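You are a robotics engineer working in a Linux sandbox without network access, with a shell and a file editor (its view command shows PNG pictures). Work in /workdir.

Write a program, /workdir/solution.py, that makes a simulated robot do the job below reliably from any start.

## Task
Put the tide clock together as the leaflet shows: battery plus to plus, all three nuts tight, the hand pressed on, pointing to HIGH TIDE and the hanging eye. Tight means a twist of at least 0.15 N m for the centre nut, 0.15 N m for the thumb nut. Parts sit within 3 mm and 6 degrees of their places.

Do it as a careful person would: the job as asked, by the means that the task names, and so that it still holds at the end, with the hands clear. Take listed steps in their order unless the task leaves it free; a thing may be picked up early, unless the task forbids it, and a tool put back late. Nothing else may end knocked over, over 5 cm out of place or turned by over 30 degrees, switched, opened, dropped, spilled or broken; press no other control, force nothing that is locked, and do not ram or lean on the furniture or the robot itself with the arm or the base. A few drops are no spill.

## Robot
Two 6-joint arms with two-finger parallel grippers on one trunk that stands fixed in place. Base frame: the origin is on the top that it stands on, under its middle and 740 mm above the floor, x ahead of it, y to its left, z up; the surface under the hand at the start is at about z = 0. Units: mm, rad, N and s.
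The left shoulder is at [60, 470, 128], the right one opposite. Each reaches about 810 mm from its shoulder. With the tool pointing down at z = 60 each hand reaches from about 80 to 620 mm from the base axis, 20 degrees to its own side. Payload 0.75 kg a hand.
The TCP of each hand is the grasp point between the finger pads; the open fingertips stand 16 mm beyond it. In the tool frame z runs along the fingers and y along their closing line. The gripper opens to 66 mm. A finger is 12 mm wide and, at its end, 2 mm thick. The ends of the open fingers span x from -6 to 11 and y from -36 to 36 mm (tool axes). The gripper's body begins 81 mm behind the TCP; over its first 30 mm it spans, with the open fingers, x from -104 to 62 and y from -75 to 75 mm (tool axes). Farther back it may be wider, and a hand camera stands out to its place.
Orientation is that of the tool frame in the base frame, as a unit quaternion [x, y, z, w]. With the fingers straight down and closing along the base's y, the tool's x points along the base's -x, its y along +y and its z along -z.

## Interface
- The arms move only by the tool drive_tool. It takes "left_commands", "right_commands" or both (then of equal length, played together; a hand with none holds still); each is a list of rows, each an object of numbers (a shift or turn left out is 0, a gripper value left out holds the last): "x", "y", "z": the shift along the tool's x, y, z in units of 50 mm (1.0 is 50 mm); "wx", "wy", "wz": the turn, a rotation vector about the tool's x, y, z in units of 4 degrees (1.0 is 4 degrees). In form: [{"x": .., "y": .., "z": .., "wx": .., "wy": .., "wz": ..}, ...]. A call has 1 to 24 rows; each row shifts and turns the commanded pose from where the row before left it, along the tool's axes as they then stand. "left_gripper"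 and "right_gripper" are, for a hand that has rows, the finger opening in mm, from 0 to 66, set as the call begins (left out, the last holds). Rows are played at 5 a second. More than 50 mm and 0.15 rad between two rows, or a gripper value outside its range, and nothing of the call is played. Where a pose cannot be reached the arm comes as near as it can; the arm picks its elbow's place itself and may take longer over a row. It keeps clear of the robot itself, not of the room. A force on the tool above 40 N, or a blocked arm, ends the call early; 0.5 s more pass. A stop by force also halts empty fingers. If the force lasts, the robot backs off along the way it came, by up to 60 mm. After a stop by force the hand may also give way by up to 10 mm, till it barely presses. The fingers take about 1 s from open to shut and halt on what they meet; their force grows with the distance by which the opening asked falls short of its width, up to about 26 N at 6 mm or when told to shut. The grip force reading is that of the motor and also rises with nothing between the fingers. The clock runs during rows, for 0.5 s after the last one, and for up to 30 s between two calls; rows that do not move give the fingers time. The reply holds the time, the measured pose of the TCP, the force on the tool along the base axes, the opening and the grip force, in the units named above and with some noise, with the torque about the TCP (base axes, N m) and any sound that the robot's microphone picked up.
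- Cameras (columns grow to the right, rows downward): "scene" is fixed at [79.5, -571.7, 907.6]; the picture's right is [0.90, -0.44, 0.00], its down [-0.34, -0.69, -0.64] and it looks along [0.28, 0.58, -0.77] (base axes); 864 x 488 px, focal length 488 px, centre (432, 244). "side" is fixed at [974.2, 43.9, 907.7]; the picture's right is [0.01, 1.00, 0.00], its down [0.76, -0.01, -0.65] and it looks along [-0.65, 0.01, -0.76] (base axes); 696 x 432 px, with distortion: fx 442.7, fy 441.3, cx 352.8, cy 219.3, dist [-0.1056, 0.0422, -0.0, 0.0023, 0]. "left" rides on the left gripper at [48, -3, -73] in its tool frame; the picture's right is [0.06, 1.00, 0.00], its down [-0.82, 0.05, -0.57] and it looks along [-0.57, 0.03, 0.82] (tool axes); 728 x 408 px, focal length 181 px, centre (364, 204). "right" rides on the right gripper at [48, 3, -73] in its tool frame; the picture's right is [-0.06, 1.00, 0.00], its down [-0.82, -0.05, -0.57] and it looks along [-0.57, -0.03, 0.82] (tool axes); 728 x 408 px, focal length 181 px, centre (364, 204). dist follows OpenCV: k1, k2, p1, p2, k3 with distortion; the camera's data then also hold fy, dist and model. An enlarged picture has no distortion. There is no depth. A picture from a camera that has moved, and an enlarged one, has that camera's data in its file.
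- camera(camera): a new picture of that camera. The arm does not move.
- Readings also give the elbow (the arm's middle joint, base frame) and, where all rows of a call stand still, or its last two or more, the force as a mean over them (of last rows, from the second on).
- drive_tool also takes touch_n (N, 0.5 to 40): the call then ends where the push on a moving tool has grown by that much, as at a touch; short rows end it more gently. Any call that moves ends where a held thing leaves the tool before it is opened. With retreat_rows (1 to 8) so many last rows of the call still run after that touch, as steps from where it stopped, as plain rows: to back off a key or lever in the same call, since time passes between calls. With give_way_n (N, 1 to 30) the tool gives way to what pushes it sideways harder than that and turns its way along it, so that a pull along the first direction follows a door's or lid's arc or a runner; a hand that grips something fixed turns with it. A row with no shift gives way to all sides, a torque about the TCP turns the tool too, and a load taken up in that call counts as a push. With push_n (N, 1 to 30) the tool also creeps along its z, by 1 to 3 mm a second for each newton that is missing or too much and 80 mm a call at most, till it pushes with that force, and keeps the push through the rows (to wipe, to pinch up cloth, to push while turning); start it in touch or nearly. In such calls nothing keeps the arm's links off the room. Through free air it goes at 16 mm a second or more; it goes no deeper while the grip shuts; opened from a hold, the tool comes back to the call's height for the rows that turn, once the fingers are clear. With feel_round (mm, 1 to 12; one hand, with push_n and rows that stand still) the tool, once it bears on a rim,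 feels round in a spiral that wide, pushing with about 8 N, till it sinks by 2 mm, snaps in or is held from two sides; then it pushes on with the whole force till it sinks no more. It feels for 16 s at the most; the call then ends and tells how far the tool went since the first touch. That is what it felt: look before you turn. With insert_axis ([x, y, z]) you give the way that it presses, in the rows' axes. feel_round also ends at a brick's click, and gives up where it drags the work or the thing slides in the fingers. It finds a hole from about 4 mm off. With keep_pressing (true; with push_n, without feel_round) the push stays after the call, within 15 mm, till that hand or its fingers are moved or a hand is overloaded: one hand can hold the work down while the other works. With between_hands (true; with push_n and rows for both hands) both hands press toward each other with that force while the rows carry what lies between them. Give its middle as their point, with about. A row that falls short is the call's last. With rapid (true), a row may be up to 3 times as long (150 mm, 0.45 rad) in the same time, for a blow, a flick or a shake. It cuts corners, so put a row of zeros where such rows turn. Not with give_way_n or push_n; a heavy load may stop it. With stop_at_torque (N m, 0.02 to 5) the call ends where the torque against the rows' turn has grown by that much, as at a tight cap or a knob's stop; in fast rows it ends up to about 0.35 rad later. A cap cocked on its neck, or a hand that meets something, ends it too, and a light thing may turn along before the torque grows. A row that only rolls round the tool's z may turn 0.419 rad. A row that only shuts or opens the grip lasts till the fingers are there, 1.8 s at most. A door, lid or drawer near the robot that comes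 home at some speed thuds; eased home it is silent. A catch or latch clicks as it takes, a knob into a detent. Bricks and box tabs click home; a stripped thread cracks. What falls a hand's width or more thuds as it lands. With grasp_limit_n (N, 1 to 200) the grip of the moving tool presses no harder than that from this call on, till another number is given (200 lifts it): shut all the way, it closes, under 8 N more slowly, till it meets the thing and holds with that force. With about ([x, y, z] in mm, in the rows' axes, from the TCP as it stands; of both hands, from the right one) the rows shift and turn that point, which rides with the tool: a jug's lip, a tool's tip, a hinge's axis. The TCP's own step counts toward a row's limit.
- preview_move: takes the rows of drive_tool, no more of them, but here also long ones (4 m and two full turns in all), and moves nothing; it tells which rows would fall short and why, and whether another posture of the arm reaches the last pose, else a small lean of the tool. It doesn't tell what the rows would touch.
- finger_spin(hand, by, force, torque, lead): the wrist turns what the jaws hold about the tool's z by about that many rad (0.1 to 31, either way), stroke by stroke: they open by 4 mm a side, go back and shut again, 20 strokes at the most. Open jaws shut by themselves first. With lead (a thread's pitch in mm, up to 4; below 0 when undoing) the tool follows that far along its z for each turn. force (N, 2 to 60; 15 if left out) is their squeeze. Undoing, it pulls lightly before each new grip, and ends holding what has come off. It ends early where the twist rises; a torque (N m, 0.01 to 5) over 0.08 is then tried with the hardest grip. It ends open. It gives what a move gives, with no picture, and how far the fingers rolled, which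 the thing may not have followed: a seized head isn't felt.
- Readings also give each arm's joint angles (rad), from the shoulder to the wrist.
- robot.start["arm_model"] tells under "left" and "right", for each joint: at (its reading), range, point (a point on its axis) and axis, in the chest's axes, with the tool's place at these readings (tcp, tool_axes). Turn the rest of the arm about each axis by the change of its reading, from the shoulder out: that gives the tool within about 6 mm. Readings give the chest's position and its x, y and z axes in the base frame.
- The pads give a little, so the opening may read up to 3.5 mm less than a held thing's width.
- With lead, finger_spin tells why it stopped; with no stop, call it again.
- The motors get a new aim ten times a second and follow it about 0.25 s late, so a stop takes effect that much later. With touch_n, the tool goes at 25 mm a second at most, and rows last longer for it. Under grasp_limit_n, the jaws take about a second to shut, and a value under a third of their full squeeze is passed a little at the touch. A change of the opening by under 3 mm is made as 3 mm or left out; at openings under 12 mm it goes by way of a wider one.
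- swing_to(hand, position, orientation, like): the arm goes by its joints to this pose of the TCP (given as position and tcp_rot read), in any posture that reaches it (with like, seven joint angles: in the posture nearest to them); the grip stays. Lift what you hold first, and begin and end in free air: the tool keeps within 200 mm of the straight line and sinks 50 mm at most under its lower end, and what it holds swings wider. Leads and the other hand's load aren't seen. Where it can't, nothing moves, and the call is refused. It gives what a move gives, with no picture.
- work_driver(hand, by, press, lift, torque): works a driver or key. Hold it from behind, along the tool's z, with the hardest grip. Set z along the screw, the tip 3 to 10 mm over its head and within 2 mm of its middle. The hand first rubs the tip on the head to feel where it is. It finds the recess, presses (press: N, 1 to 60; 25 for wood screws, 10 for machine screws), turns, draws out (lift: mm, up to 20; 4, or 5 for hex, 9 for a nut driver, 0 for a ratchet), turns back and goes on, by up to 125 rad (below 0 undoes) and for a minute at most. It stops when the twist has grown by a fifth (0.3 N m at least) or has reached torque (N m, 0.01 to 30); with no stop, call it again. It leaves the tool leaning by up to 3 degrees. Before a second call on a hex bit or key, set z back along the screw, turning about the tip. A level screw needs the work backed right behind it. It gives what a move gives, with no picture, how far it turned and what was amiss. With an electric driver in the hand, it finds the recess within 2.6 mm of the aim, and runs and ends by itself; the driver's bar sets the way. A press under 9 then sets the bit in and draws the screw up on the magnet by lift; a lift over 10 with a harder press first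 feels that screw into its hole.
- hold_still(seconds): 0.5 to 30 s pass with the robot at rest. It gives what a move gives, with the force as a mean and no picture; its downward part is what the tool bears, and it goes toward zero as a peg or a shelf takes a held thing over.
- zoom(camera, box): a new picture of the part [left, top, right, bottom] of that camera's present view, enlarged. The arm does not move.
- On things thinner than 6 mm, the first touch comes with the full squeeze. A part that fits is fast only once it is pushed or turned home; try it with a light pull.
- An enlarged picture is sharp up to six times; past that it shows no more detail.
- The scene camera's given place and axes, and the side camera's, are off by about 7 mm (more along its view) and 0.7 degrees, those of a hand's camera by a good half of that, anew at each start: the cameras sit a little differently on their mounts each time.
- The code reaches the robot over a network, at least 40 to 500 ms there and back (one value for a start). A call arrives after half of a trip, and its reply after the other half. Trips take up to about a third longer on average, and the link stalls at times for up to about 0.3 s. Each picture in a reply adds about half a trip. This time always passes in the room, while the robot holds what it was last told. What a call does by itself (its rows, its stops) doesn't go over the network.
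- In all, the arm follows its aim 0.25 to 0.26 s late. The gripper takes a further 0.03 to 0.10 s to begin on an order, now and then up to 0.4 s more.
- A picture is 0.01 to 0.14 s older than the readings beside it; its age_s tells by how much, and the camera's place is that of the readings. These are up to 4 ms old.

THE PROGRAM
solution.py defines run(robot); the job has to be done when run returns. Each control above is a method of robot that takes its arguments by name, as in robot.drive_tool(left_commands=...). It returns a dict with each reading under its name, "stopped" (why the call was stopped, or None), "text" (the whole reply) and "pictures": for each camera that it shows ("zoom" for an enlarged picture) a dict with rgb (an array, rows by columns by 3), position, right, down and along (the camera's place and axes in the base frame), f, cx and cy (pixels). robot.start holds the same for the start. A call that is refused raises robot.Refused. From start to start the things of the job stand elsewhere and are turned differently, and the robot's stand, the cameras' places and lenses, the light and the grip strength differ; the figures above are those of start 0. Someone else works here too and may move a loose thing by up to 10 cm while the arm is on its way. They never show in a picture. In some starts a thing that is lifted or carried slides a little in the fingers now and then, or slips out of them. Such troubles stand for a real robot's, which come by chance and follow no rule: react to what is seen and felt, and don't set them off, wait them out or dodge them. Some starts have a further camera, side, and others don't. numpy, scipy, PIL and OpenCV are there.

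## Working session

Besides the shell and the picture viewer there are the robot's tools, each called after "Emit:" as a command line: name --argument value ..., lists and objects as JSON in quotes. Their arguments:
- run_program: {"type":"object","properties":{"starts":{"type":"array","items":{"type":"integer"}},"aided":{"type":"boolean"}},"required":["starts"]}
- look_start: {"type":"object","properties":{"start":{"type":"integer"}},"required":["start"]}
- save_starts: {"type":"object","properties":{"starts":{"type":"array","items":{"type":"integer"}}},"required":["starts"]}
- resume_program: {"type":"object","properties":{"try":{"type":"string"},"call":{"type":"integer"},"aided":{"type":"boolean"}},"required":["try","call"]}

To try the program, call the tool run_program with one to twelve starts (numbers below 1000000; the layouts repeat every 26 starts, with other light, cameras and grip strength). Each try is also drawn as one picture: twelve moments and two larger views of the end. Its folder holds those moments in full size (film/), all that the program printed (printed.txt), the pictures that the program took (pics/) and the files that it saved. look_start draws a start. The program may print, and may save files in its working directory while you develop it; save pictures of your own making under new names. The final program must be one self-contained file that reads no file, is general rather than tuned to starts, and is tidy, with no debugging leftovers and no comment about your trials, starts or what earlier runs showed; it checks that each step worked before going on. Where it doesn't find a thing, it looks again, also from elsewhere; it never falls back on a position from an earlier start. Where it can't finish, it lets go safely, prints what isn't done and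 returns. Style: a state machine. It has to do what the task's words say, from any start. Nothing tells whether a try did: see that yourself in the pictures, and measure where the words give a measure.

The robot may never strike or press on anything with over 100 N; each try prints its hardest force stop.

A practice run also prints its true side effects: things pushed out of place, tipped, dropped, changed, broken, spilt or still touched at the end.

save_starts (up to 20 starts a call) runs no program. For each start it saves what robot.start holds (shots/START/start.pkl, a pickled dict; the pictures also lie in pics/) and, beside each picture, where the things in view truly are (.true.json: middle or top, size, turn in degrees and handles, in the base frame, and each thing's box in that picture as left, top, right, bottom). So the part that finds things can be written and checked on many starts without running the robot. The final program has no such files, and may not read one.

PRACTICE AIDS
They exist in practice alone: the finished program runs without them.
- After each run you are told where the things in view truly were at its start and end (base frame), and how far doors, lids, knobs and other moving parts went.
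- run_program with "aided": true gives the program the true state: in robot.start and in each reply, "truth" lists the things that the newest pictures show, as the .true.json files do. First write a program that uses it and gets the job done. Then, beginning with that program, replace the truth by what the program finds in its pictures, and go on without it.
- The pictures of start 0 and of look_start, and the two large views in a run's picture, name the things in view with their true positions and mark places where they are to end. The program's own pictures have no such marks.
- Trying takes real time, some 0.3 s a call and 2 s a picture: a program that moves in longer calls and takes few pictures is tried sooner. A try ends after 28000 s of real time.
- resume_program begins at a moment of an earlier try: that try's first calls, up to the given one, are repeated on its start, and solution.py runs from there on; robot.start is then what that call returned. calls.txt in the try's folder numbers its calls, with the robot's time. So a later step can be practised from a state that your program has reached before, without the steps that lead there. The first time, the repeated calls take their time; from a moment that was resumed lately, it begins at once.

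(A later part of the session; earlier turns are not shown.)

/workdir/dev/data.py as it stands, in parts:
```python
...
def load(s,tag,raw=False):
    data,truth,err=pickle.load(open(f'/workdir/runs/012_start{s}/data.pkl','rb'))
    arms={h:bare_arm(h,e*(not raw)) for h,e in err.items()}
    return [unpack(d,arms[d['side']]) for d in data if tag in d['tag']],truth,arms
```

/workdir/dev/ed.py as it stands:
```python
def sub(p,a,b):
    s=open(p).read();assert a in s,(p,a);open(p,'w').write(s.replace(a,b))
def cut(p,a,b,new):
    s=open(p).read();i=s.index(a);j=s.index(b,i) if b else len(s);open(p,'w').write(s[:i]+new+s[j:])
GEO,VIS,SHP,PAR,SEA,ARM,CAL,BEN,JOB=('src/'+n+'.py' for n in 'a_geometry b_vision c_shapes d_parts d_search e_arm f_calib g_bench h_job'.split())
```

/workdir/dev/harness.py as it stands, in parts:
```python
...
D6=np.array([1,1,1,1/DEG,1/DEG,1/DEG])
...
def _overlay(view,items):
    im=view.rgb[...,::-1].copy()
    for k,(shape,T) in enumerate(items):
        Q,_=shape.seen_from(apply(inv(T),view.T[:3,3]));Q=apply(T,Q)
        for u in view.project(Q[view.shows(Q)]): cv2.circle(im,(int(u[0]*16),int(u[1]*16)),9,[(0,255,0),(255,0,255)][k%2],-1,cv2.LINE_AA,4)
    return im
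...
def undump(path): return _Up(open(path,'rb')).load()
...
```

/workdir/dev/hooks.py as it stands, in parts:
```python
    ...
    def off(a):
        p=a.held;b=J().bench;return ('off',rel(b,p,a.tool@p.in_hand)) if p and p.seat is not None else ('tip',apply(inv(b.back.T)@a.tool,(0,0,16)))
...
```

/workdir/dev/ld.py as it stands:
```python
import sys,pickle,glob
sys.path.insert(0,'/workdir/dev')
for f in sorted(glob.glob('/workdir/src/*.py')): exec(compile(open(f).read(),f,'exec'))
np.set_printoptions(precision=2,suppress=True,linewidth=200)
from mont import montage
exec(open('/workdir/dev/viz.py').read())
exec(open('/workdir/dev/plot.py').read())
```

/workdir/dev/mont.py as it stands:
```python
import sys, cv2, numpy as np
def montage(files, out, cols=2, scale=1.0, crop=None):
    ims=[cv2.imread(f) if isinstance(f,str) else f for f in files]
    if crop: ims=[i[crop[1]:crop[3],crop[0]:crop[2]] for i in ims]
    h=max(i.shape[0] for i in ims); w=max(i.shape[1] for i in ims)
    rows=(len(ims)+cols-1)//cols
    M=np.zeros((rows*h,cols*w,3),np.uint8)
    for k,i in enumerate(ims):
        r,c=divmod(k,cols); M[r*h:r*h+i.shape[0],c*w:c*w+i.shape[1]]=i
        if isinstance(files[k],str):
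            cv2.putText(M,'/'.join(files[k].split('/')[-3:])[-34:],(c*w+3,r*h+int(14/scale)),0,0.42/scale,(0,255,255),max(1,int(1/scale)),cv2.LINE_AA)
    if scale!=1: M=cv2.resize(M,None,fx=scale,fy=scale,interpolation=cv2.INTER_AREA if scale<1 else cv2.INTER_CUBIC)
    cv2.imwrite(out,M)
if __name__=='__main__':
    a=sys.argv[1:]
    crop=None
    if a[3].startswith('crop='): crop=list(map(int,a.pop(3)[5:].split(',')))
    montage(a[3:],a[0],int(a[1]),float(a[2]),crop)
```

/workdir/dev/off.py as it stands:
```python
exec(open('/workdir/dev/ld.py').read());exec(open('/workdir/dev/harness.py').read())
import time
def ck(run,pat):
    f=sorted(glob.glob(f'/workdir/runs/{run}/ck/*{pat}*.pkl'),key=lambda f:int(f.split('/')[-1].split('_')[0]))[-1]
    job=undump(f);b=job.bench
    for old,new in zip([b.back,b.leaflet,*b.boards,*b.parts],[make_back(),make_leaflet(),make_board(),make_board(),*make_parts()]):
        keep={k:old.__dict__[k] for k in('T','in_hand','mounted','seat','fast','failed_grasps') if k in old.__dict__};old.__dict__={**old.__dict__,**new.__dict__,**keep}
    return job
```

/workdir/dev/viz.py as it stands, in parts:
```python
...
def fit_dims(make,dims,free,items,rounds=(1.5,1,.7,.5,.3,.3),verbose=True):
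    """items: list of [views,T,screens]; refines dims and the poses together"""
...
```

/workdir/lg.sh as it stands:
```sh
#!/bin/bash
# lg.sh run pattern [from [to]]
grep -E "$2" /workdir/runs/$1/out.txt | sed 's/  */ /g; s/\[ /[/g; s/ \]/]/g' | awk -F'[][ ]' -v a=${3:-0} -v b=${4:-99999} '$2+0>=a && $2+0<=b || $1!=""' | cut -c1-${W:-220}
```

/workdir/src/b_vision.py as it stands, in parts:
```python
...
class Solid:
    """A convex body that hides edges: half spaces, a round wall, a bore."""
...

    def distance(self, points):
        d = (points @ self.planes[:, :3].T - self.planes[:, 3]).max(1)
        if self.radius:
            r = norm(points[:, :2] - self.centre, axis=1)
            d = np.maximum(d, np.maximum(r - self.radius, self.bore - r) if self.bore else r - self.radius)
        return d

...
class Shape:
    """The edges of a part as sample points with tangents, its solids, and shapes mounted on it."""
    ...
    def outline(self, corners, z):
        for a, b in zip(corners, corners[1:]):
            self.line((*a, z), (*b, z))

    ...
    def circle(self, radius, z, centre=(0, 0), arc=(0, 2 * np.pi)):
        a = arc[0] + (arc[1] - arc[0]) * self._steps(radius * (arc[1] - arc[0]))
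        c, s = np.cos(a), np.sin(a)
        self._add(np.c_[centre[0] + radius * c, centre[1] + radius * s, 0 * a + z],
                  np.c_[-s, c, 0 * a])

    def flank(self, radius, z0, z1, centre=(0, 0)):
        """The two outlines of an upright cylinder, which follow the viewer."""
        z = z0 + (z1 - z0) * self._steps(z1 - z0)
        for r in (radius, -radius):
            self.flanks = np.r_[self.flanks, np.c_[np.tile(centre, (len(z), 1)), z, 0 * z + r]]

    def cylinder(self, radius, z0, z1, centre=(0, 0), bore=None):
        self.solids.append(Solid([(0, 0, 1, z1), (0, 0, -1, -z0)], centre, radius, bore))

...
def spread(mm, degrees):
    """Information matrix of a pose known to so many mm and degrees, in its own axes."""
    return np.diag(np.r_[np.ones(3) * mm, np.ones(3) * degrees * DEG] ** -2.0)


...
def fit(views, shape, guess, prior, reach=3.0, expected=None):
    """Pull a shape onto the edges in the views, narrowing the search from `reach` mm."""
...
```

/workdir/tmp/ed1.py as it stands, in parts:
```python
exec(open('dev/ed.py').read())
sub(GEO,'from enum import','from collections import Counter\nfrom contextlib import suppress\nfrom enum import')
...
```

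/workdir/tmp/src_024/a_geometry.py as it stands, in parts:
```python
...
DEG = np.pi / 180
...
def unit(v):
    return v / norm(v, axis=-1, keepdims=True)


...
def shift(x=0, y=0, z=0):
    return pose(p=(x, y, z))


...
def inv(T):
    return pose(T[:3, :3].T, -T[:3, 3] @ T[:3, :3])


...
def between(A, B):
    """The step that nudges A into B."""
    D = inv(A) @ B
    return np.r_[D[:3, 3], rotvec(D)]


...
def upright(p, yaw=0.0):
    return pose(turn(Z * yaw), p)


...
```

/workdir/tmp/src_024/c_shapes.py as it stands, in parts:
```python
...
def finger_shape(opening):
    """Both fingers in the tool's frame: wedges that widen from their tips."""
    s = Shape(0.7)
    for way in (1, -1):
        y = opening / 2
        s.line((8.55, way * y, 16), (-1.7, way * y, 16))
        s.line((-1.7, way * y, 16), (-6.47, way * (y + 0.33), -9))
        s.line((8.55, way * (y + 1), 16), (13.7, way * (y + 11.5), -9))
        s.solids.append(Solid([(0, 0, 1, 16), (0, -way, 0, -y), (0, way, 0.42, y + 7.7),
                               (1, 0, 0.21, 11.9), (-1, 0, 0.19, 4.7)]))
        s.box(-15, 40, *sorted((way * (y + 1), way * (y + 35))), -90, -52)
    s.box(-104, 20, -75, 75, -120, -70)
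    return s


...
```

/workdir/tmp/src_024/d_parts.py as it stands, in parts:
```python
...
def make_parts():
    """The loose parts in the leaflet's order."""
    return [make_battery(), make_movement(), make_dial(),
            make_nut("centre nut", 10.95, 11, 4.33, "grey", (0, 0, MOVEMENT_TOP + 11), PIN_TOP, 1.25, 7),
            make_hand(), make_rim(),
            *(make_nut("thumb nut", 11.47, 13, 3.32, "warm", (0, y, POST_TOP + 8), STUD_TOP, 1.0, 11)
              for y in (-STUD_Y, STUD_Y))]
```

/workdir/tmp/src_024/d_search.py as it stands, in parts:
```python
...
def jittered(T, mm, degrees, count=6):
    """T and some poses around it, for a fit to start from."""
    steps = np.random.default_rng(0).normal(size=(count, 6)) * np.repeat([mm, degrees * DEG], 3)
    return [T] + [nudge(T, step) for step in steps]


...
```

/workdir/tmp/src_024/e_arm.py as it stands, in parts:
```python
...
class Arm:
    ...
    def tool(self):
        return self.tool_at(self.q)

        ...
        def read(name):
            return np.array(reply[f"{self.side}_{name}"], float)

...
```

```bash
cd /workdir && for s in 26 27 28 29; do echo == $s; W=190 ./lg.sh 024_start$s 'TROUBLE|  ?< ' | grep -v "no free way" | head -8; done; cat > dev/t_load.py <<'EOF'
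exec(open('/workdir/dev/off.py').read())
parts={p.name:p for p in make_parts()}
def search(view,part,expected):
    grip=inv(expected)@view.tool@shift(2,0,12)
    found=fit([view],part.shape,expected,spread(4,8))
    for mm,degrees,count in ((1,2,8),(3,8,16),(1.5,3,8),(0.7,1.5,8)):
        fits=[fit([view],part.shape,T@inv(grip),spread(4,8),3,expected) for T in jittered(found.T@grip,mm,degrees,count)]
        found=max(found,*fits,key=lambda f:f.count*f.share)
    return found
for f in sorted(glob.glob('runs/024_*/d/*_load.pkl'),key=lambda f:(f.split('/')[1],int(f.split('/')[-1].split('_')[0]))):
    V,name,old,new=undump(f);v=V[0];p=parts[name]
    if name!='rim' and len(sys.argv)<2: continue
    t=time.process_time();a=fit(V,p.shape,v.tool@new,spread(.1,.1),.5);g=search(v,p,v.tool@old)
    d=between(v.tool@new,g.T)*D6
    if name=='rim' or np.abs(d).max()>.7: print(f[14:-9],name,round(a.share,2),a.count,'->',round(g.share,2),g.count,d.round(1),f'{time.process_time()-t:.1f}s')
EOF
python3 dev/t_load.py all
```

```text
== 26
[98 231] < drive_tool {'heard': 'snap'}
[432 849] < drive_tool {'heard': 'snap'}
[497 971] TROUBLE the rim isn't to be seen in the fingers
[500 974] TROUBLE the rim isn't to be seen in the fingers
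[525 1030] < drive_tool {'stopped': 'stopped in row 7 (right hand): the arm was blocked'}
[525 1030] TROUBLE the right arm was stopped: stopped in row 7 (right hand): the arm was blocked; the commanded pose is now the measured one
== 27
[99 232] < drive_tool {'heard': 'snap'}
[357 708] < drive_tool {'heard': 'snap'}
== 28
[108 250] < drive_tool {'heard': 'snap'}
[190 385] < drive_tool {'stopped': 'stopped in row 7 (left hand): the held thing left the tool'}
[190 385] TROUBLE the left arm was stopped: stopped in row 7 (left hand): the held thing left the tool; the commanded pose is now the measured one
[409 754] < drive_tool {'heard': 'snap'}
[635 1190] TROUBLE the right hand met something
== 29
[99 235] < drive_tool {'heard': 'snap'}
[366 714] < drive_tool {'heard': 'snap'}
[546 1116] TROUBLE the back isn't to be seen
26/d/89 battery 0.81 87 -> 0.9 97 [ 0.1  0.   0.1  0.  -0.1  1.9] 0.7s
26/d/413 hand 0.72 103 -> 0.75 107 [-0.1  0.   0.2  1.5  0.3 -0. ] 0.7s
26/d/431 hand 0.78 112 -> 0.88 126 [ 0.9 -0.  -1.3 -1.1 -0.7 -0. ] 0.7s
26/d/482 rim 0.8 130 -> 0.8 131 [-0.  0. -0.  0. -0. -0.] 0.7s
26/d/484 rim 0.87 143 -> 0.88 143 [-0. -0. -0. -0.  0.  0.] 0.7s
26/d/491 rim 0.79 129 -> 0.8 129 [-0.  0. -0.  0. -0. -0.] 0.8s
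26/d/494 rim 0.85 132 -> 0.85 132 [-0.  0. -0.  0.  0.  0.] 0.8s
26/d/503 rim 0.51 80 -> 0.87 140 [ 0.2 -0.9 -1.9 -0.1 -0.8  0.9] 0.8s
26/d/512 rim 0.88 141 -> 0.88 141 [-0. -0. -0. -0.  0.  0.] 0.7s
26/d/515 rim 0.88 141 -> 0.88 142 [-0. -0. -0.  0.  0.  0.] 0.7s
26/d/518 rim 0.87 138 -> 0.87 138 [ 0. -0.  0. -0.  0.  0.] 0.7s
26/d/521 rim 0.9 145 -> 0.9 146 [ 0.  0.  0.  0. -0.  0.] 0.7s
26/d/529 rim 0.89 145 -> 0.9 146 [-0. -0. -0. -0.  0.  0.] 0.8s
26/d/539 rim 0.88 141 -> 0.88 141 [ 0. -0.  0. -0. -0. -0.] 0.8s
26/d/543 rim 0.91 146 -> 0.91 146 [-0.  0. -0.  0.  0.  0.] 0.7s
26/d/546 rim 0.88 140 -> 0.88 140 [ 0.  0.  0. -0. -0.  0.] 0.7s
27/d/88 battery 0.74 83 -> 0.86 97 [ 0.9 -0.   0.4  0.1 -0.9 -3.8] 0.6s
27/d/215 centre nut 0.9 104 -> 0.91 106 [ 0.1 -0.1 -0.2 -0.5 -0.7  1.1] 0.8s
27/d/406 rim 0.97 181 -> 0.97 181 [-0. -0. -0. -0.  0.  0.] 0.8s
27/d/408 rim 0.62 116 -> 0.9 168 [ 0.  -0.   0.   0.   0.  -2.4] 0.8s
27/d/415 rim 0.63 124 -> 0.94 175 [ 3.9 -1.3 -2.1 -2.1 -5.5 -0.2] 0.8s
27/d/422 rim 0.75 139 -> 0.92 170 [ 0.5 -0.3 -0.4 -0.6 -1.1  0.2] 0.9s
27/d/425 rim 0.89 165 -> 0.89 165 [ 0.  0.  0.  0. -0.  0.] 0.7s
27/d/432 rim 0.77 142 -> 0.77 143 [-0. -0. -0. -0.  0. -0.] 0.8s
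28/d/94 battery 0.79 90 -> 0.81 92 [-1.2 -0.1 -0.2 -0.5  2.7 -5.4] 0.6s
28/d/364 hand 0.84 118 -> 0.91 129 [ 1.4 -0.1 -2.  -1.4 -1.2  0. ] 0.7s
28/d/368 hand 0.83 115 -> 0.87 122 [ 1.8 -0.2 -2.4 -0.4 -2.7  0.2] 0.7s
28/d/371 hand 0.78 110 -> 0.84 119 [ 1.6 -0.3 -2.3 -1.3 -1.4  0.1] 0.7s
28/d/374 hand 0.76 106 -> 0.88 124 [ 1.4 -0.1 -1.9  0.4 -1.   0.1] 0.7s
28/d/378 hand 0.78 109 -> 0.83 115 [-0.  0.  0.  1.  0.  0.] 0.7s
28/d/380 hand 0.76 106 -> 0.84 118 [ 1.9 -0.2 -2.2  0.  -3.2  0.4] 0.7s
28/d/383 hand 0.75 106 -> 0.88 123 [ 1.4 -0.2 -1.9 -1.5 -1.   0.1] 0.7s
28/d/389 hand 0.81 112 -> 0.87 122 [ 1.9 -0.2 -2.4 -0.5 -2.8  0.3] 0.8s
28/d/392 hand 0.75 106 -> 0.74 103 [ 0.1 -0.1 -0.3 -3.  -0.3 -0. ] 0.8s
28/d/396 hand 0.79 110 -> 0.85 120 [ 1.7 -0.2 -2.3 -0.8 -2.1  0.2] 0.8s
28/d/398 hand 0.81 112 -> 0.84 118 [ 0.9 -0.1 -1.2 -0.7 -1.1  0.1] 0.7s
28/d/401 hand 0.73 104 -> 0.73 104 [ 0.  -0.1 -0.  -3.8  0.1 -0. ] 0.8s
28/d/405 hand 0.76 106 -> 0.85 120 [ 1.7 -0.3 -2.3 -1.  -1.9  0.2] 0.7s
28/d/457 rim 0.95 172 -> 0.95 173 [ 0. -0.  0. -0. -0. -0.] 0.8s
28/d/459 rim 0.95 175 -> 0.96 176 [-0.  0. -0.  0.  0. -0.] 0.8s
28/d/467 rim 0.96 178 -> 0.98 179 [-0. -0.  0. -0.  0.  0.] 0.8s
28/d/474 rim 0.77 136 -> 0.77 138 [ 0. -0.  0. -0. -0. -0.] 0.9s
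28/d/498 thumb nut 0.84 103 -> 0.87 106 [-0.1  0.  -0.1  0.1  0.4 -1.7] 0.8s
28/d/501 thumb nut 0.84 103 -> 0.89 108 [-0.2  0.  -0.2  0.2  0.7 -2.5] 0.8s
28/d/653 thumb nut 0.87 95 -> 0.83 103 [-0.9 -0.  -0.9  0.2  2.5  1.4] 0.9s
29/d/88 battery 0.77 30 -> 0.94 34 [-0.  -0.1  0.  -0.5  3.3  0. ] 0.5s
29/d/100 battery 0.77 27 -> 0.73 44 [  0.9   0.9  -2.7   0.5 -15.3  -0.1] 0.5s
29/d/415 rim 0.81 133 -> 0.83 137 [-0. -0.  0. -0.  0.  0.] 0.9s
29/d/418 rim 0.81 135 -> 0.81 136 [ 0. -0. -0. -0. -0.  0.] 0.9s
29/d/427 rim 0.81 133 -> 0.82 134 [ 0. -0.  0.  0. -0.  0.] 0.8s
29/d/434 rim 0.72 118 -> 0.74 122 [-0. -0. -0. -0.  0.  0.] 0.8s
29/d/496 rim 0.95 168 -> 0.95 168 [ 0.  0.  0.  0. -0.  0.] 0.8s
29/d/498 rim 0.92 172 -> 0.93 173 [-0.  0.  0.  0.  0. -0.] 0.9s
```

```bash
cd /workdir && cat > dev/t_load2.py <<'EOF'
exec(open('/workdir/dev/t_load.py').read().split('for f in sorted')[0])
ims=[]
for f in sys.argv[1:]:
    V,name,old,new=undump(f'runs/{f}_load.pkl');v=V[0];p=parts[name];g=search(v,p,v.tool@old)
    for k,T in enumerate((v.tool@new,g.T)):
        cv2.imwrite(f'tmp/l{len(ims)}.png',_overlay(v,[(p.shape,T)]));ims.append(f'tmp/l{len(ims)}.png')
print(*ims)
EOF
python3 dev/mont.py tmp/m.png 2 1 $(python3 dev/t_load2.py 024_start28/d/380 024_start29/d/88 024_start27/d/88)
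```

```text
(no output)
```

View /workdir/tmp/m.png

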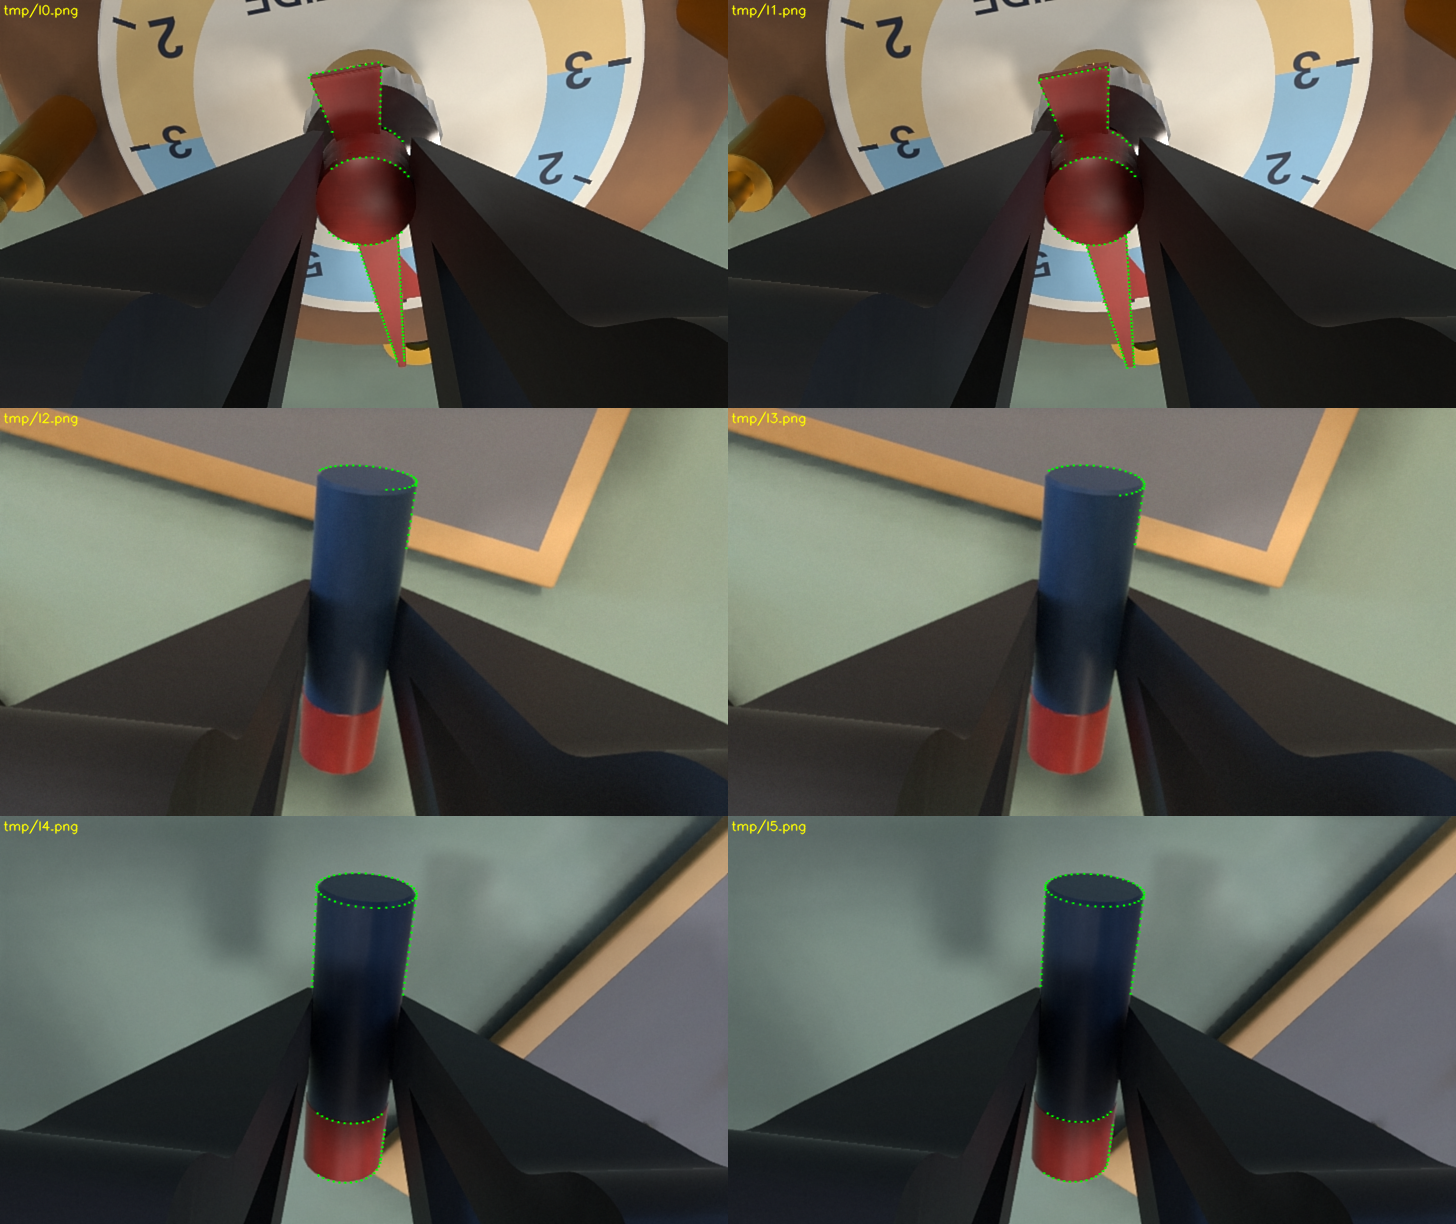

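```bash
cd /workdir && cat dev/m_parts.py dev/m2.py dev/data.py; ls tmp/*.pkl
```

```text
exec(open('/workdir/dev/m_back.py').read().split("D=dict")[0])
def O(d): return type('o',(),d)
def battery(d):
    g=O(d);s=Shape(1.0)
    s.flank(g.r,-g.l+.5,g.l-.5);s.cylinder(g.r,-g.l,g.l)
    s.circle(g.re,-g.l);s.circle(g.re,g.l);s.circle(g.r,g.band)
    return s
def movement(d):
    g=O(d);s=Shape(1.5);a=g.a
    s.rectangle(g.o-a,g.o+a,-a,a,g.h);s.rectangle(g.o-a,g.o+a,-a,a,0);s.box(g.o-a,g.o+a,-a,a,0,g.h)
    for x in(-a,a):
        for y in(-a,a): s.line((g.o+x,y,0),(g.o+x,y,g.h))
    s.spacing=.8
    s.flank(g.r1,g.h,g.h1);s.cylinder(g.r1,0,g.h1);s.circle(g.r1,g.h)
    s.flank(g.r2,g.h1+1.5,g.h2);s.cylinder(g.r2,0,g.h2);s.circle(g.r2,g.h2)
    s.flank(g.r3,g.h2,g.h3-1);s.cylinder(g.r3,0,g.h3-1);s.circle(g.r3,g.h3-1)
    return s
def dial(d):
    g=O(d);s=Shape(3)
    for r in(g.R,g.r1,g.r2): s.circle(r,g.t)
    s.cylinder(g.R,0,g.t);s.spacing=1
    s.circle(g.rh,g.h);s.circle(g.rh,g.t);s.circle(g.rb,g.h);s.flank(g.rh,g.t,g.h);s.cylinder(g.rh,0,g.h)
    s.spacing=.7
    s.outline([(g.t1,g.tw),(g.t0,0),(g.t1,-g.tw),(g.t1,g.tw)],g.t)
    return s
def nut(d):
    g=O(d);s=Shape(.8)
    s.circle(g.R,g.h);s.circle(g.rb,g.h);s.flank(g.Rk,0,g.h);s.cylinder(g.R,0,g.h,bore=g.rb)
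    s.spacing=1.5;s.circle(g.Rb,0)
    return s
def hand(d):
    g=O(d);s=Shape(.8)
    s.circle(g.R,g.h);s.flank(g.R,g.t,g.h);s.cylinder(g.R,0,g.h)
    s.circle(g.R,0,arc=(.6,2.6));s.circle(g.R,0,arc=(-2.6,-.6))
    for sg in(1,-1):
        s.line((7,sg*g.w0,g.t),(g.L,sg*g.w1,g.t));s.line((-7,sg*g.w2,g.t),(-g.B,sg*g.w3,g.t))
    s.line((-g.B,-g.w3,g.t),(-g.B,g.w3,g.t));s.line((g.L,-g.w1,g.t),(g.L,g.w1,g.t))
    return s
def rim(d):
    g=O(d);s=Shape(3)
    s.circle(g.ri,g.h);s.circle(g.ri,g.z0);s.circle(g.ro,g.z0);s.cylinder(g.ro,g.z0,g.h,bore=g.ri);s.cylinder(g.rl,g.hl-1,g.hl,bore=g.ri)
    for sg in(1,-1):
        s.spacing=3;a=sg*np.pi/2
        s.circle(g.rl,g.hl,arc=(a+.2,a+np.pi-.2));c=(0,sg*g.e);s.spacing=1
        s.circle(g.re,g.he,c,(a-2.1,a+2.1));s.circle(g.re,g.hb,c,(a-2.1,a+2.1));s.circle(g.rb,g.he,c);s.cylinder(g.re,g.hb,g.he,c,g.rb)
        s.box(-g.w,g.w,*sorted((sg*52,sg*64)),g.hb,g.he)
        for x in(-g.w,g.w):
            for z in(g.hb,g.he): s.line((x,sg*55,z),(x,sg*62,z))
    return s
def fingers(d,w):
    g=O(d);s=Shape(.7)
    for sg in(1,-1):
        y=sg*(w/2+g.y0)
        s.line((g.xp,y,16),(g.xm,y,16));s.line((g.xp,y,16),(g.xp,y+sg*g.t,16))
        s.line((g.xm,y,16),(g.xm-g.sm*25,y+sg*g.si*25,-9))
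        s.line((g.xp,y+sg*g.t,16),(g.xp+g.sp*25,y+sg*(g.t+g.so*25),-9))
    return s
DIMS=dict(battery=dict(r=7,re=7,l=24.5,band=12.5),movement=dict(a=22,o=9,h=18,r1=4,h1=37,r2=2.75,h2=42,r3=1.5,h3=50),
 dial=dict(R=49,r1=46,r2=31,t=2,rh=10,h=11,rb=4.3,t0=34,t1=45,tw=5.5),cnut=dict(R=11,Rk=11.3,Rb=11,h=11,rb=4.3),tnut=dict(R=11.5,Rk=11.8,Rb=11.5,h=13,rb=3.3),
 hand=dict(R=7,h=10,t=1.2,w0=3.4,w1=.5,w2=3.2,w3=4.5,L=40,B=16),rim=dict(ri=50,ro=53.5,rl=54.5,h=38,hl=37,z0=0,e=69,re=10,he=38,hb=30,rb=3.4,w=8))
def multi(v,sh,T,scr,n=30,s=(5,5,3,.04,.04,.06)):
    rng=np.random.default_rng(0)
    return max([fit([v],sh,nudge(T,rng.normal(size=6)*s),spread(8,6),5,scr) for _ in range(n)],key=lambda f:f.count)
if __name__=='__main__':
    V=load_views('004_start0');W=load_views('006_start0');fv=lambda i:file_view(f'/workdir/runs/005_start0/pics/{i:03d}_zoom.png')
    jobs=dict(battery=(battery,V[20:22],upright([348,264,15],18*DEG)@spin(Y,np.pi/2),['r']),
      dial=(dial,V[22:24]+[W[0]],upright([385,340,20]),['R','t']),
      movement=(movement,V[24:26]+[fv(9),fv(10)],shift(254,509,30)@spin(X,-14*DEG)@spin(Z,-76*DEG)@shift(-9,0,-25),['a','h1']),
      hand=(hand,V[26:28]+[fv(4)],upright([515,487,0],1*DEG),['R']),
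      rim=(rim,V[28:30]+[fv(36),fv(46),W[6]],upright([360,-149,8],-90*DEG),['e','h']),
      cnut=(nut,V[30:32]+[W[5]],upright([357,-56,8]),['R','h']),tnut=(nut,V[34:36]+[fv(41)],upright([198,-306,8]),['R','h']))
    ims=[]
    for name in sys.argv[1:]:
        mk,views,T,fixed=jobs[name];d=DIMS[name];items=[]
        for v in views:
            scr=[(rough_fingers(66),v.tcp,4)] if hasattr(v,'tcp') else []
            f=multi(v,mk(d),T,scr);items.append([[v],f.T,scr])
        print(name,end=' ');d=fit_dims(mk,d,[k for k in d if k not in fixed],items,rounds=(2,1.5,1,.7,.5,.3))
        ims+=[overlay(it[0][0],[(mk(d),it[1])],it[2],1,(124,0,604,408)) for it in (items[0],items[-1])]
    montage(ims,'/workdir/tmp/a.png',5,.8)
exec(open('/workdir/dev/data.py').read())
import inspect
def dflt(f): return {k:p.default for k,p in inspect.signature(f).parameters.items()}
J={'battery':(battery_shape,dflt(battery_shape),lambda c,y,r:upright(c,y+np.pi*r.integers(2))@spin(Y,np.pi/2+r.normal()*.1)),
'movement':(movement_shape,dflt(movement_shape),lambda c,y,r:upright(c,y+np.pi/2)@pose(turn(r.normal(size=3)*[.12,.12,0]*r.integers(2)))@shift(-9,0,-25)),
'dial':(dial_shape,dflt(dial_shape),lambda c,y,r:upright(c,y+np.pi/2)@shift(z=-5.5)),
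'centre nut':(nut_shape,dict(R=11,h=11,rb=4.3,Rk=11.3),lambda c,y,r:upright(c,y)@pose(turn(r.normal(size=3)*[.3,.3,0]*r.integers(2)))@shift(z=-5.5)),
'thumb nut':(nut_shape,dict(R=11.5,h=13,rb=3.3,Rk=11.8),lambda c,y,r:upright(c,y)@pose(turn(r.normal(size=3)*[.3,.3,0]*r.integers(2)))@shift(z=-6.5)),
'hand':(hand_shape,dflt(hand_shape),lambda c,y,r:upright(c,y+np.pi/2)@shift(-12,0,-5.5)),
'rim':(rim_shape,dflt(rim_shape),lambda c,y,r:upright(c,y+np.pi/2)@shift(z=-19))}
rng=np.random.default_rng(0);ims=[];poses={}
for name in sys.argv[1:]:
    mk,d,guess=J[name];items=[];sh=mk(**d)
    for s in range(26,38):
        V,tr,arms=load(s,name)
        for tag in sorted({v.tag for v in V}):
            W=[v for v in V if v.tag==tag];t=W[-1].truth
            if len(W)<2 or norm(np.subtract(W[0].truth['centre'],t['centre']))>2: continue
            f=max([fit(W,sh,shift(*rng.normal(size=3))@guess(np.array(t['centre']),t['yaw']*DEG,rng),spread(8,10),4) for _ in range(14)],key=lambda f:f.count)
            poses[s,tag]=f.T
            if t['tilt']==0 or name in('battery','movement'): items.append([W,f.T,[]]);items[-1][0][0].s=s
    print(name,end=' ');d=fit_dims(lambda d:mk(**d),d,[k for k in d if k not in('h1','h3')],items,rounds=(1.5,1,.7,.5,.3,.3))
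    out=[]
    for W,T,_ in items:
        f=fit(W,mk(**d),T,spread(8,10),1);out.append(f"{W[0].s}:{f.share:.2f},z{f.T[2,3]:.1f},t{tilt_of(f.T)/DEG:.1f}")
    print('  ',' '.join(out))
    ims+=[overlay(it[0][0],[(mk(**d),it[1])],[],1,(144,0,584,408)) for it in (items[0],items[3])]
pickle.dump(poses,open(f'/workdir/tmp/poses_{sys.argv[1]}.pkl','wb'))
montage(ims,f'/workdir/tmp/{sys.argv[1][0]}.png',4,.85)
exec(open('/workdir/dev/ld.py').read())
def bare_arm(h,e):
    a=Arm.__new__(Arm);a.side=h;a.set_errors(e);a.obstacles=[];a.held=None;return a
def unpack(d,a):
    v=View(dict(rgb=cv2.imdecode(d['png'],1),right=X,down=Y,along=Z,position=0*Z,f=d['f'],cx=d['centre'][0]+.5,cy=d['centre'][1]+.5))
    v.q=d['q'];v.tool=a.tool_at(v.q);v.T=v.tool@a.mount;v.screens=[(finger_shape(d.get('opening',66)),v.tool,1. if a.errors.any() else 8.)];v.tag=d['tag'];v.side=d['side'];v.truth=d.get('truth');return v
def load(s,tag,raw=False):
    data,truth,err=pickle.load(open(f'/workdir/runs/012_start{s}/data.pkl','rb'))
    arms={h:bare_arm(h,e*(not raw)) for h,e in err.items()}
    return [unpack(d,arms[d['side']]) for d in data if tag in d['tag']],truth,arms
tmp/back.pkl
tmp/cal_1_left.pkl
tmp/cal_1_right.pkl
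tmp/cal_2_left.pkl
tmp/cal_2_right.pkl
tmp/cal_3_left.pkl
tmp/cal_3_right.pkl
tmp/cal_4_left.pkl
tmp/cal_4_right.pkl
tmp/calib.pkl
tmp/poses_battery.pkl
tmp/poses_centre nut.pkl
```

```bash
cd /workdir && sed -n 1,30p dev/m_back.py | cut -c1-220; python3 - <<'EOF'
import cv2,numpy as np
ims=[]
for f in ['024_start28/v/0380','024_start26/v/0413','024_start27/v/0338','024_start29/v/0358','024_start27/v/0330','024_start28/v/0354']:
    im=cv2.imread(f'/workdir/runs/{f}.png')
    if im is None: print(f);continue
    ims.append(cv2.resize(im[20:390,240:490],None,fx=2,fy=2,interpolation=cv2.INTER_CUBIC))
cv2.imwrite('/workdir/tmp/m.png',np.vstack([np.hstack(ims[:3]),np.hstack(ims[-3:])]))
EOF
```

```text
exec(open('/workdir/dev/ld.py').read())
def rough_fingers(w):
    s=Shape(1)
    for sg in (1,-1):
        s.solids.append(Solid([(0,0,1,16),(0,-sg,0,-w/2),(0,sg*.88,.47,.88*(w/2+1.5)+.47*16),(.95,0,.31,.95*4+.31*16),(-.95,0,.31,.95*4+.31*16)]))
    return s
D=dict(fx=8,R=80,H=17.7,fo=25.5,fi=22.5,fh=22.7,py=68.5,pr=6,ph=47.5,sr=2.9,top=70,tr=1.9,bx=-28.5,bw=6.4,bl=25.5,bh=21,cy0=15,cy1=21,cw=10.5,ch=28.7,el=28.5,eh=30.2,ex=88.5,er=10.5,ez=6,px=-36.5,ply=-35,pl=4,pw=.9)
def mk(d):
    g=type('o',(),d);s=Shape(1.5)
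    s.spacing=3;s.circle(g.R,g.H);s.cylinder(g.R,0,g.H);s.spacing=1.5
    s.rectangle(g.fx-g.fo,g.fx+g.fo,-g.fo,g.fo,g.fh);s.rectangle(g.fx-g.fi,g.fx+g.fi,-g.fi,g.fi,g.fh)
    s.rectangle(g.fx-g.fo,g.fx+g.fo,-g.fo,g.fo,g.H);s.rectangle(g.fx-g.fi,g.fx+g.fi,-g.fi,g.fi,g.H)
    for a,b in ((-g.fo,-g.fi),(g.fi,g.fo)):
        s.box(g.fx+a,g.fx+b,-g.fo,g.fo,g.H-1,g.fh);s.box(g.fx-g.fo,g.fx+g.fo,a,b,g.H-1,g.fh)
    s.box(g.bx-g.bw,g.bx+g.bw,-g.bl,g.bl,0,g.bh)
    for sg in (1,-1):
        c=(0,sg*g.py)
        s.flank(g.pr,g.H,g.ph,c);s.circle(g.pr,g.ph,c);s.circle(g.pr,g.H,c);s.cylinder(g.pr,0,g.ph,c)
        s.flank(g.sr,g.ph,g.top-2,c);s.cylinder(g.sr,0,g.top-1.5,c);s.circle(g.tr,g.top,c)
        for z in (g.H,g.bh): s.line((g.bx+sg*g.bw,-14,z),(g.bx+sg*g.bw,14,z))
        y0,y1=sorted((sg*g.cy0,sg*g.cy1))
        for sx in (1,-1):
            x0,x1=sorted((g.bx+sx*7.2,g.bx+sx*g.cw));s.box(x0,x1,y0,y1,0,g.ch)
            for y in (y0,y1): s.line((x0,y,g.ch),(x1,y,g.ch))
        for z in (g.H,g.ch): s.line((g.bx-g.cw,y0,z),(g.bx-g.cw,y1,z))
        y0,y1=sorted((sg*g.bl,sg*g.el));s.box(g.bx-g.bw,g.bx+g.bw,y0,y1,0,g.eh)
        for z in (g.H,g.eh): s.line((g.bx-g.bw,sg*g.el,z),(g.bx+g.bw,sg*g.el,z))
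        s.line((g.bx-g.bw,sg*g.bl,g.bh),(g.bx+g.bw,sg*g.bl,g.bh))
    s.circle(g.er,g.ez,(g.ex,0),(-2,2))
    return s
```

View /workdir/tmp/m.png

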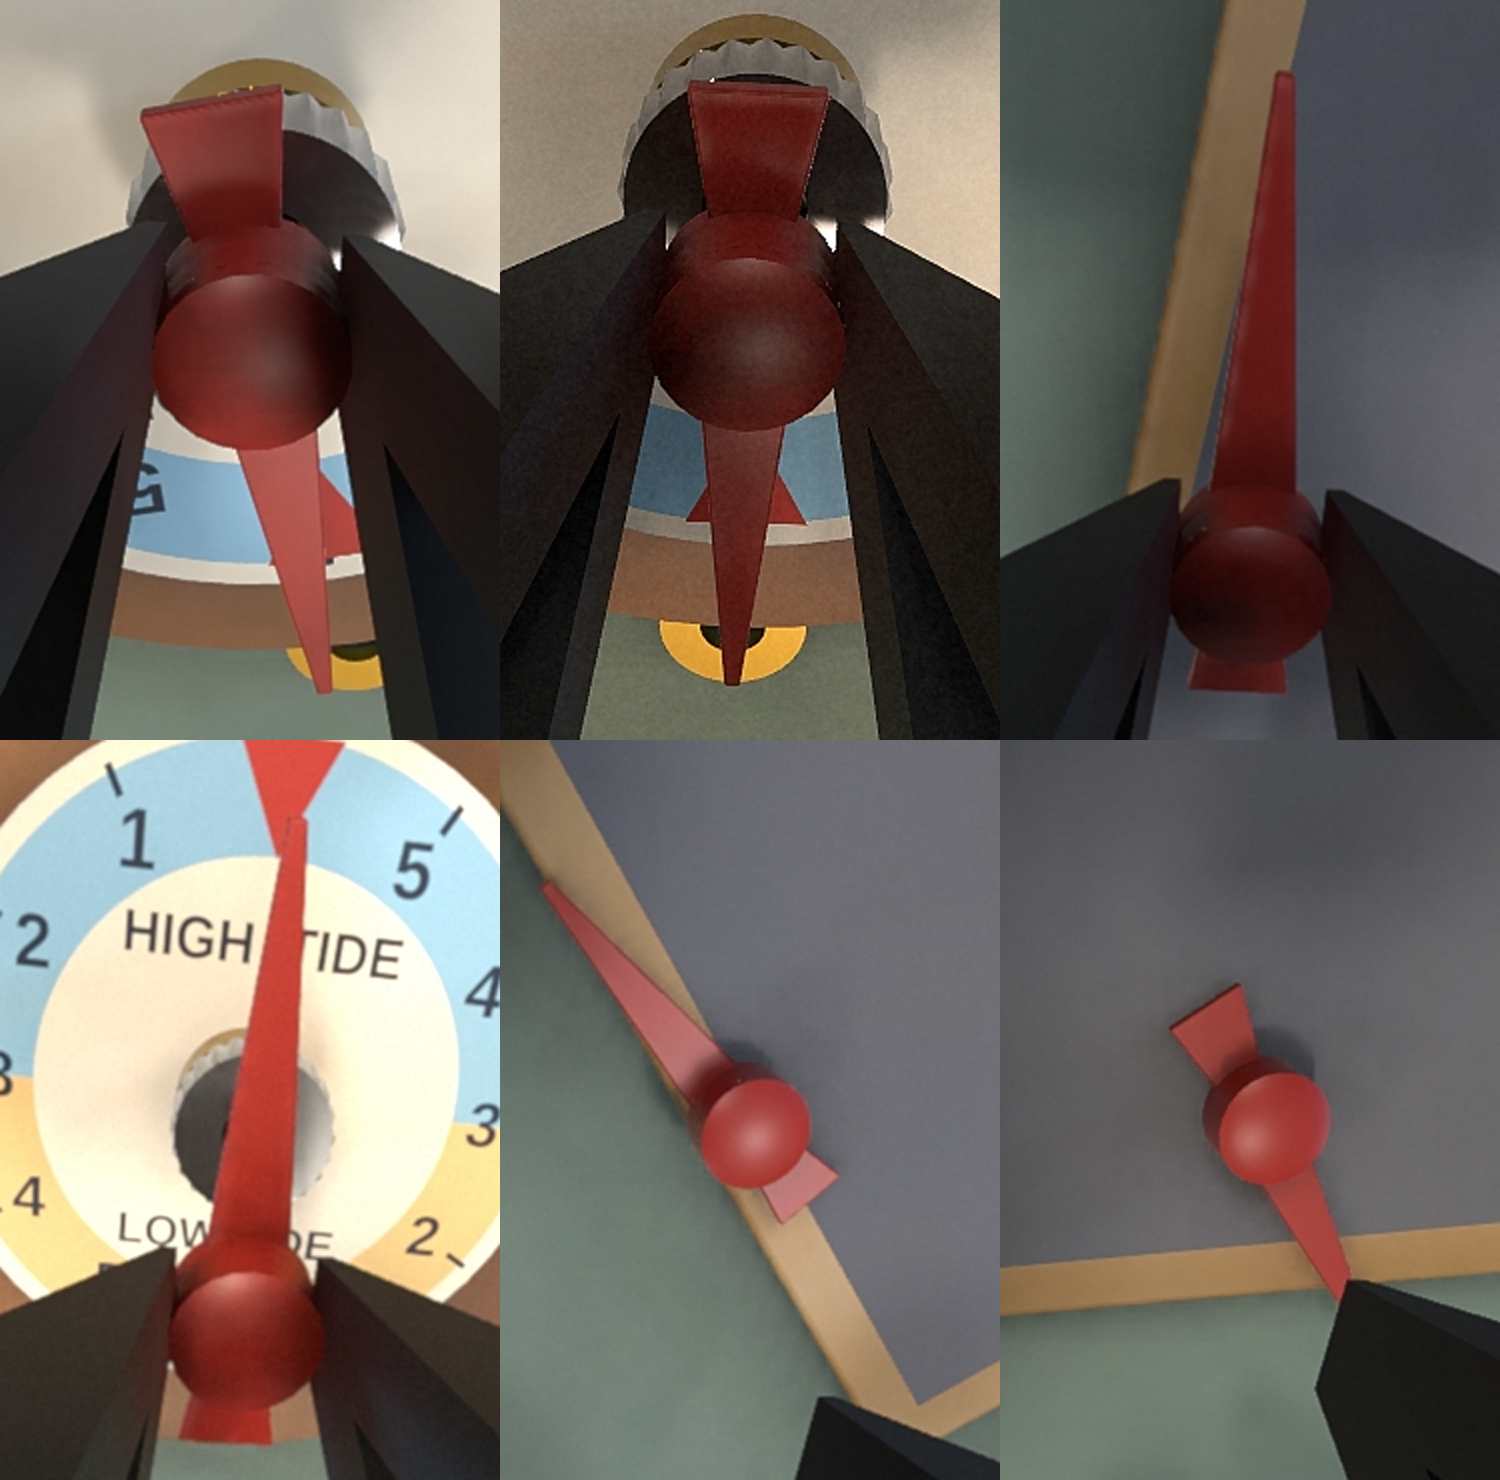

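```bash
cd /workdir && python3 - <<'EOF'
exec(open('dev/ed.py').read())
sub(VIS,'''    def distance(self, points):
        return np.min([solid''','''    def prism(self, corners, z0, z1):
        """A plate with all its level edges; the corners go counter-clockwise."""
        corners = np.array([*corners, corners[0]], float)
        normals = unit(np.diff(corners, axis=0)[:, ::-1] * [1, -1])
        sides = [(*normal, 0, normal @ corner) for normal, corner in zip(normals, corners)]
        self.solids.append(Solid([(0, 0, 1, z1), (0, 0, -1, -z0), *sides]))
        for z in (z0, z1):
            self.outline(corners, z)

    def distance(self, points):
        return np.min([solid''')
sub(SHP,"sorted((way * (y + 1), way * (y + 35)))","sorted((way * (y + 6), way * (y + 35)))")
EOF
grep -n "def fit_dims" -A22 dev/viz.py | cut -c1-240
```

```text
27:def fit_dims(make,dims,free,items,rounds=(1.5,1,.7,.5,.3,.3),verbose=True):
28-    """items: list of [views,T,screens]; refines dims and the poses together"""
29-    dims=dict(dims)
30-    for reach in rounds:
31-      for it in range(2):
32-        sh=make(dims);n=len(free)
33-        alt=[]
34-        for k in free:
35-            for e in (1e-4,-1e-4):
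36-                a=make({**dims,k:dims[k]+e})
37-                if a.points.shape==sh.points.shape and a.flanks.shape==sh.flanks.shape: break
38-            else: raise Exception(k)
39-            alt.append((a,e))
40-        N=n+6*len(items);H=np.eye(N)*1e-2;g=np.zeros(N);sq=[]
41-        for j,item in enumerate(items):
42-            views,T,screens=item[:3]
43-            if len(item)>3:
44-                sl=slice(n+6*j,n+6*j+6);H[sl,sl]+=item[4];g[sl]+=item[4]@between(T,item[3])
45-            for v in views:
46-                m=match_edges(v,sh,T,screens,reach)
47-                if not m: continue
48-                P,nr,places,wt,scale=m
49-                eye=apply(inv(T),v.T[:3,3])
```

```bash
cd /workdir && sed -n 50,67p dev/viz.py | cut -c1-240; sed -i 's/match_edges(v,sh,T,screens,reach)/match_edges(v,sh,T,reach)/' dev/viz.py; cat > dev/m3.py <<'EOF'
exec(open('/workdir/dev/off.py').read());exec(open('/workdir/dev/data.py').read().split('\n',1)[1])
def mk(d):
    g=type('o',(),d);s=Shape(.8)
    s.circle(g.R,g.h);s.flank(g.R,0,g.h);s.cylinder(g.R,0,g.h);s.circle(g.R,g.zb)
    s.prism([(6,-g.w0),(g.L,-g.w1),(g.L,g.w1),(6,g.w0)],g.t0,g.t)
    s.prism([(-g.B,-g.w3),(-6,-g.w2),(-6,g.w2),(-g.B,g.w3)],g.t0,g.t)
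    return s
d=dict(R=7,h=9.9,zb=0,t0=.4,t=1.8,w0=3.8,w1=.62,w2=3.1,w3=4.93,L=40.1,B=16.1)
items=[]
for f in sorted(glob.glob('runs/024_*/d/*_insp.pkl')):
    V,name,g,T=undump(f)
    if name=='hand' and T is not None: items.append([V,T,[]])
for s in range(26,38):
    V,tr,arms=load(s,'hand');t=V[-1].truth;rng=np.random.default_rng(0)
    f=max([fit(V,mk(d),shift(*rng.normal(size=3))@upright(np.array(t['centre']),t['yaw']*DEG+np.pi/2)@shift(-12,0,-5.5),spread(8,10),4) for _ in range(10)],key=lambda f:f.count)
    if f.share>.5: items.append([V,f.T,[]])
n2=len(items)
for f in sorted(glob.glob('runs/024_*/d/*_load.pkl')):
    V,name,g,T=undump(f)
    if name=='hand' and not('start28' in f and int(f.split('/')[-1][:3])>372):
        sh=mk(d);items.append([V,max((fit(V,sh,U,spread(4,8)) for U in jittered(V[0].tool@T,1.5,2,12)),key=lambda f:f.count).T,[]])
print(n2,len(items))
d=fit_dims(mk,d,[k for k in d if k not in('zb',)],items,rounds=(1,.7,.5,.3,.3))
print([ (round(fit(W,mk(d),T,spread(8,10),1).share,2),round(T[2,3],1)) for W,T,_ in items])
EOF
python3 dev/m3.py | sed 's/np.float64//g'
```

```text
                def allp(s):
                    so=s.solids;s.solids=[];p=s.seen_from(eye)[0];s.solids=so;return p
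                A=allp(sh)
                from scipy.spatial import cKDTree
                idx=cKDTree(A).query(P)[1]
                gaps=places-(v.project(apply(T,P))*nr).sum(1)[:,None];width=max(.4*reach*scale,.7)
                votes=wt/(1+(gaps/width)**2)**2;b=np.arange(len(P)),votes.argmax(1)
                Jp=pixel_rates(v,T,P,nr);J=np.zeros((len(P),N));J[:,n+6*j:n+6*j+6]=Jp
                for i,(a,e) in enumerate(alt):
                    B=allp(a)
                    if B.shape==A.shape: J[:,i]=((B[idx]-P)/e*Jp[:,:3]).sum(1)
                w=votes[b]/width**2;H+=J.T@(J*w[:,None]);g+=J.T@(w*gaps[b]);sq.append((np.abs(gaps[b])<1.5*width)&(wt[b]>.15))
        d=np.linalg.solve(H,g)
        for i,k in enumerate(free): dims[k]+=d[i]
        for j,item in enumerate(items): item[1]=nudge(item[1],d[n+6*j:n+6*j+6])
    sd=np.sqrt(np.diag(np.linalg.inv(H)))
    if verbose: print('share',np.concatenate(sq).mean().round(2),' '.join(f'{k}={dims[k]:.3f}({sd[i]:.2f})' for i,k in enumerate(free)))
    return dims
24 46
share 0.82 R=7.000(10.00) h=9.900(10.00) t0=0.400(10.00) t=1.800(10.00) w0=3.800(10.00) w1=0.620(10.00) w2=3.100(10.00) w3=4.930(10.00) L=40.100(10.00) B=16.100(10.00)
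[((0.89), (2.8)), ((0.74), (61.1)), ((0.78), (61.4)), ((0.86), (8.7)), ((0.78), (61.0)), ((0.78), (60.9)), ((0.9), (8.0)), ((0.75), (61.3)), ((0.73), (60.9)), ((0.75), (8.6)), ((0.72), (61.3)), ((0.72), (61.3)), ((0.88), (2.3)), ((0.88), (7.7)), ((0.87), (8.1)), ((0.78), (9.0)), ((0.88), (8.6)), ((0.67), (2.0)), ((0.73), (8.7)), ((0.88), (8.2)), ((0.78), (-0.8)), ((0.9), (8.2)), ((0.72), (1.5)), ((0.88), (8.8)), ((0.88), (42.9)), ((0.83), (115.6)), ((0.74), (72.4)), ((0.86), (68.4)), ((0.86), (99.5)), ((0.8), (70.7)), ((0.84), (62.5)), ((0.91), (48.8)), ((0.87), (113.3)), ((0.84), (71.2)), ((0.86), (67.3)), ((0.83), (98.0)), ((0.87), (70.5)), ((0.88), (62.5)), ((0.9), (46.7)), ((0.81), (111.1)), ((0.75), (72.5)), ((0.79), (66.3)), ((1.0), (68.1)), ((0.84), (107.4)), ((0.92), (82.6)), ((0.83), (55.5))]
```

```bash
cd /workdir && sed -i 's/p=s.seen_from(eye)\[0\]/p=s._trace(eye)[0]/' dev/viz.py && python3 dev/m3.py | sed 's/np.float64//g' | head -2
```

```text
24 46
share 0.83 R=6.984(0.00) h=9.769(0.04) t0=0.264(0.04) t=1.751(0.03) w0=3.870(0.01) w1=0.664(0.00) w2=3.165(0.01) w3=4.924(0.01) L=39.883(0.03) B=15.937(0.01)
```

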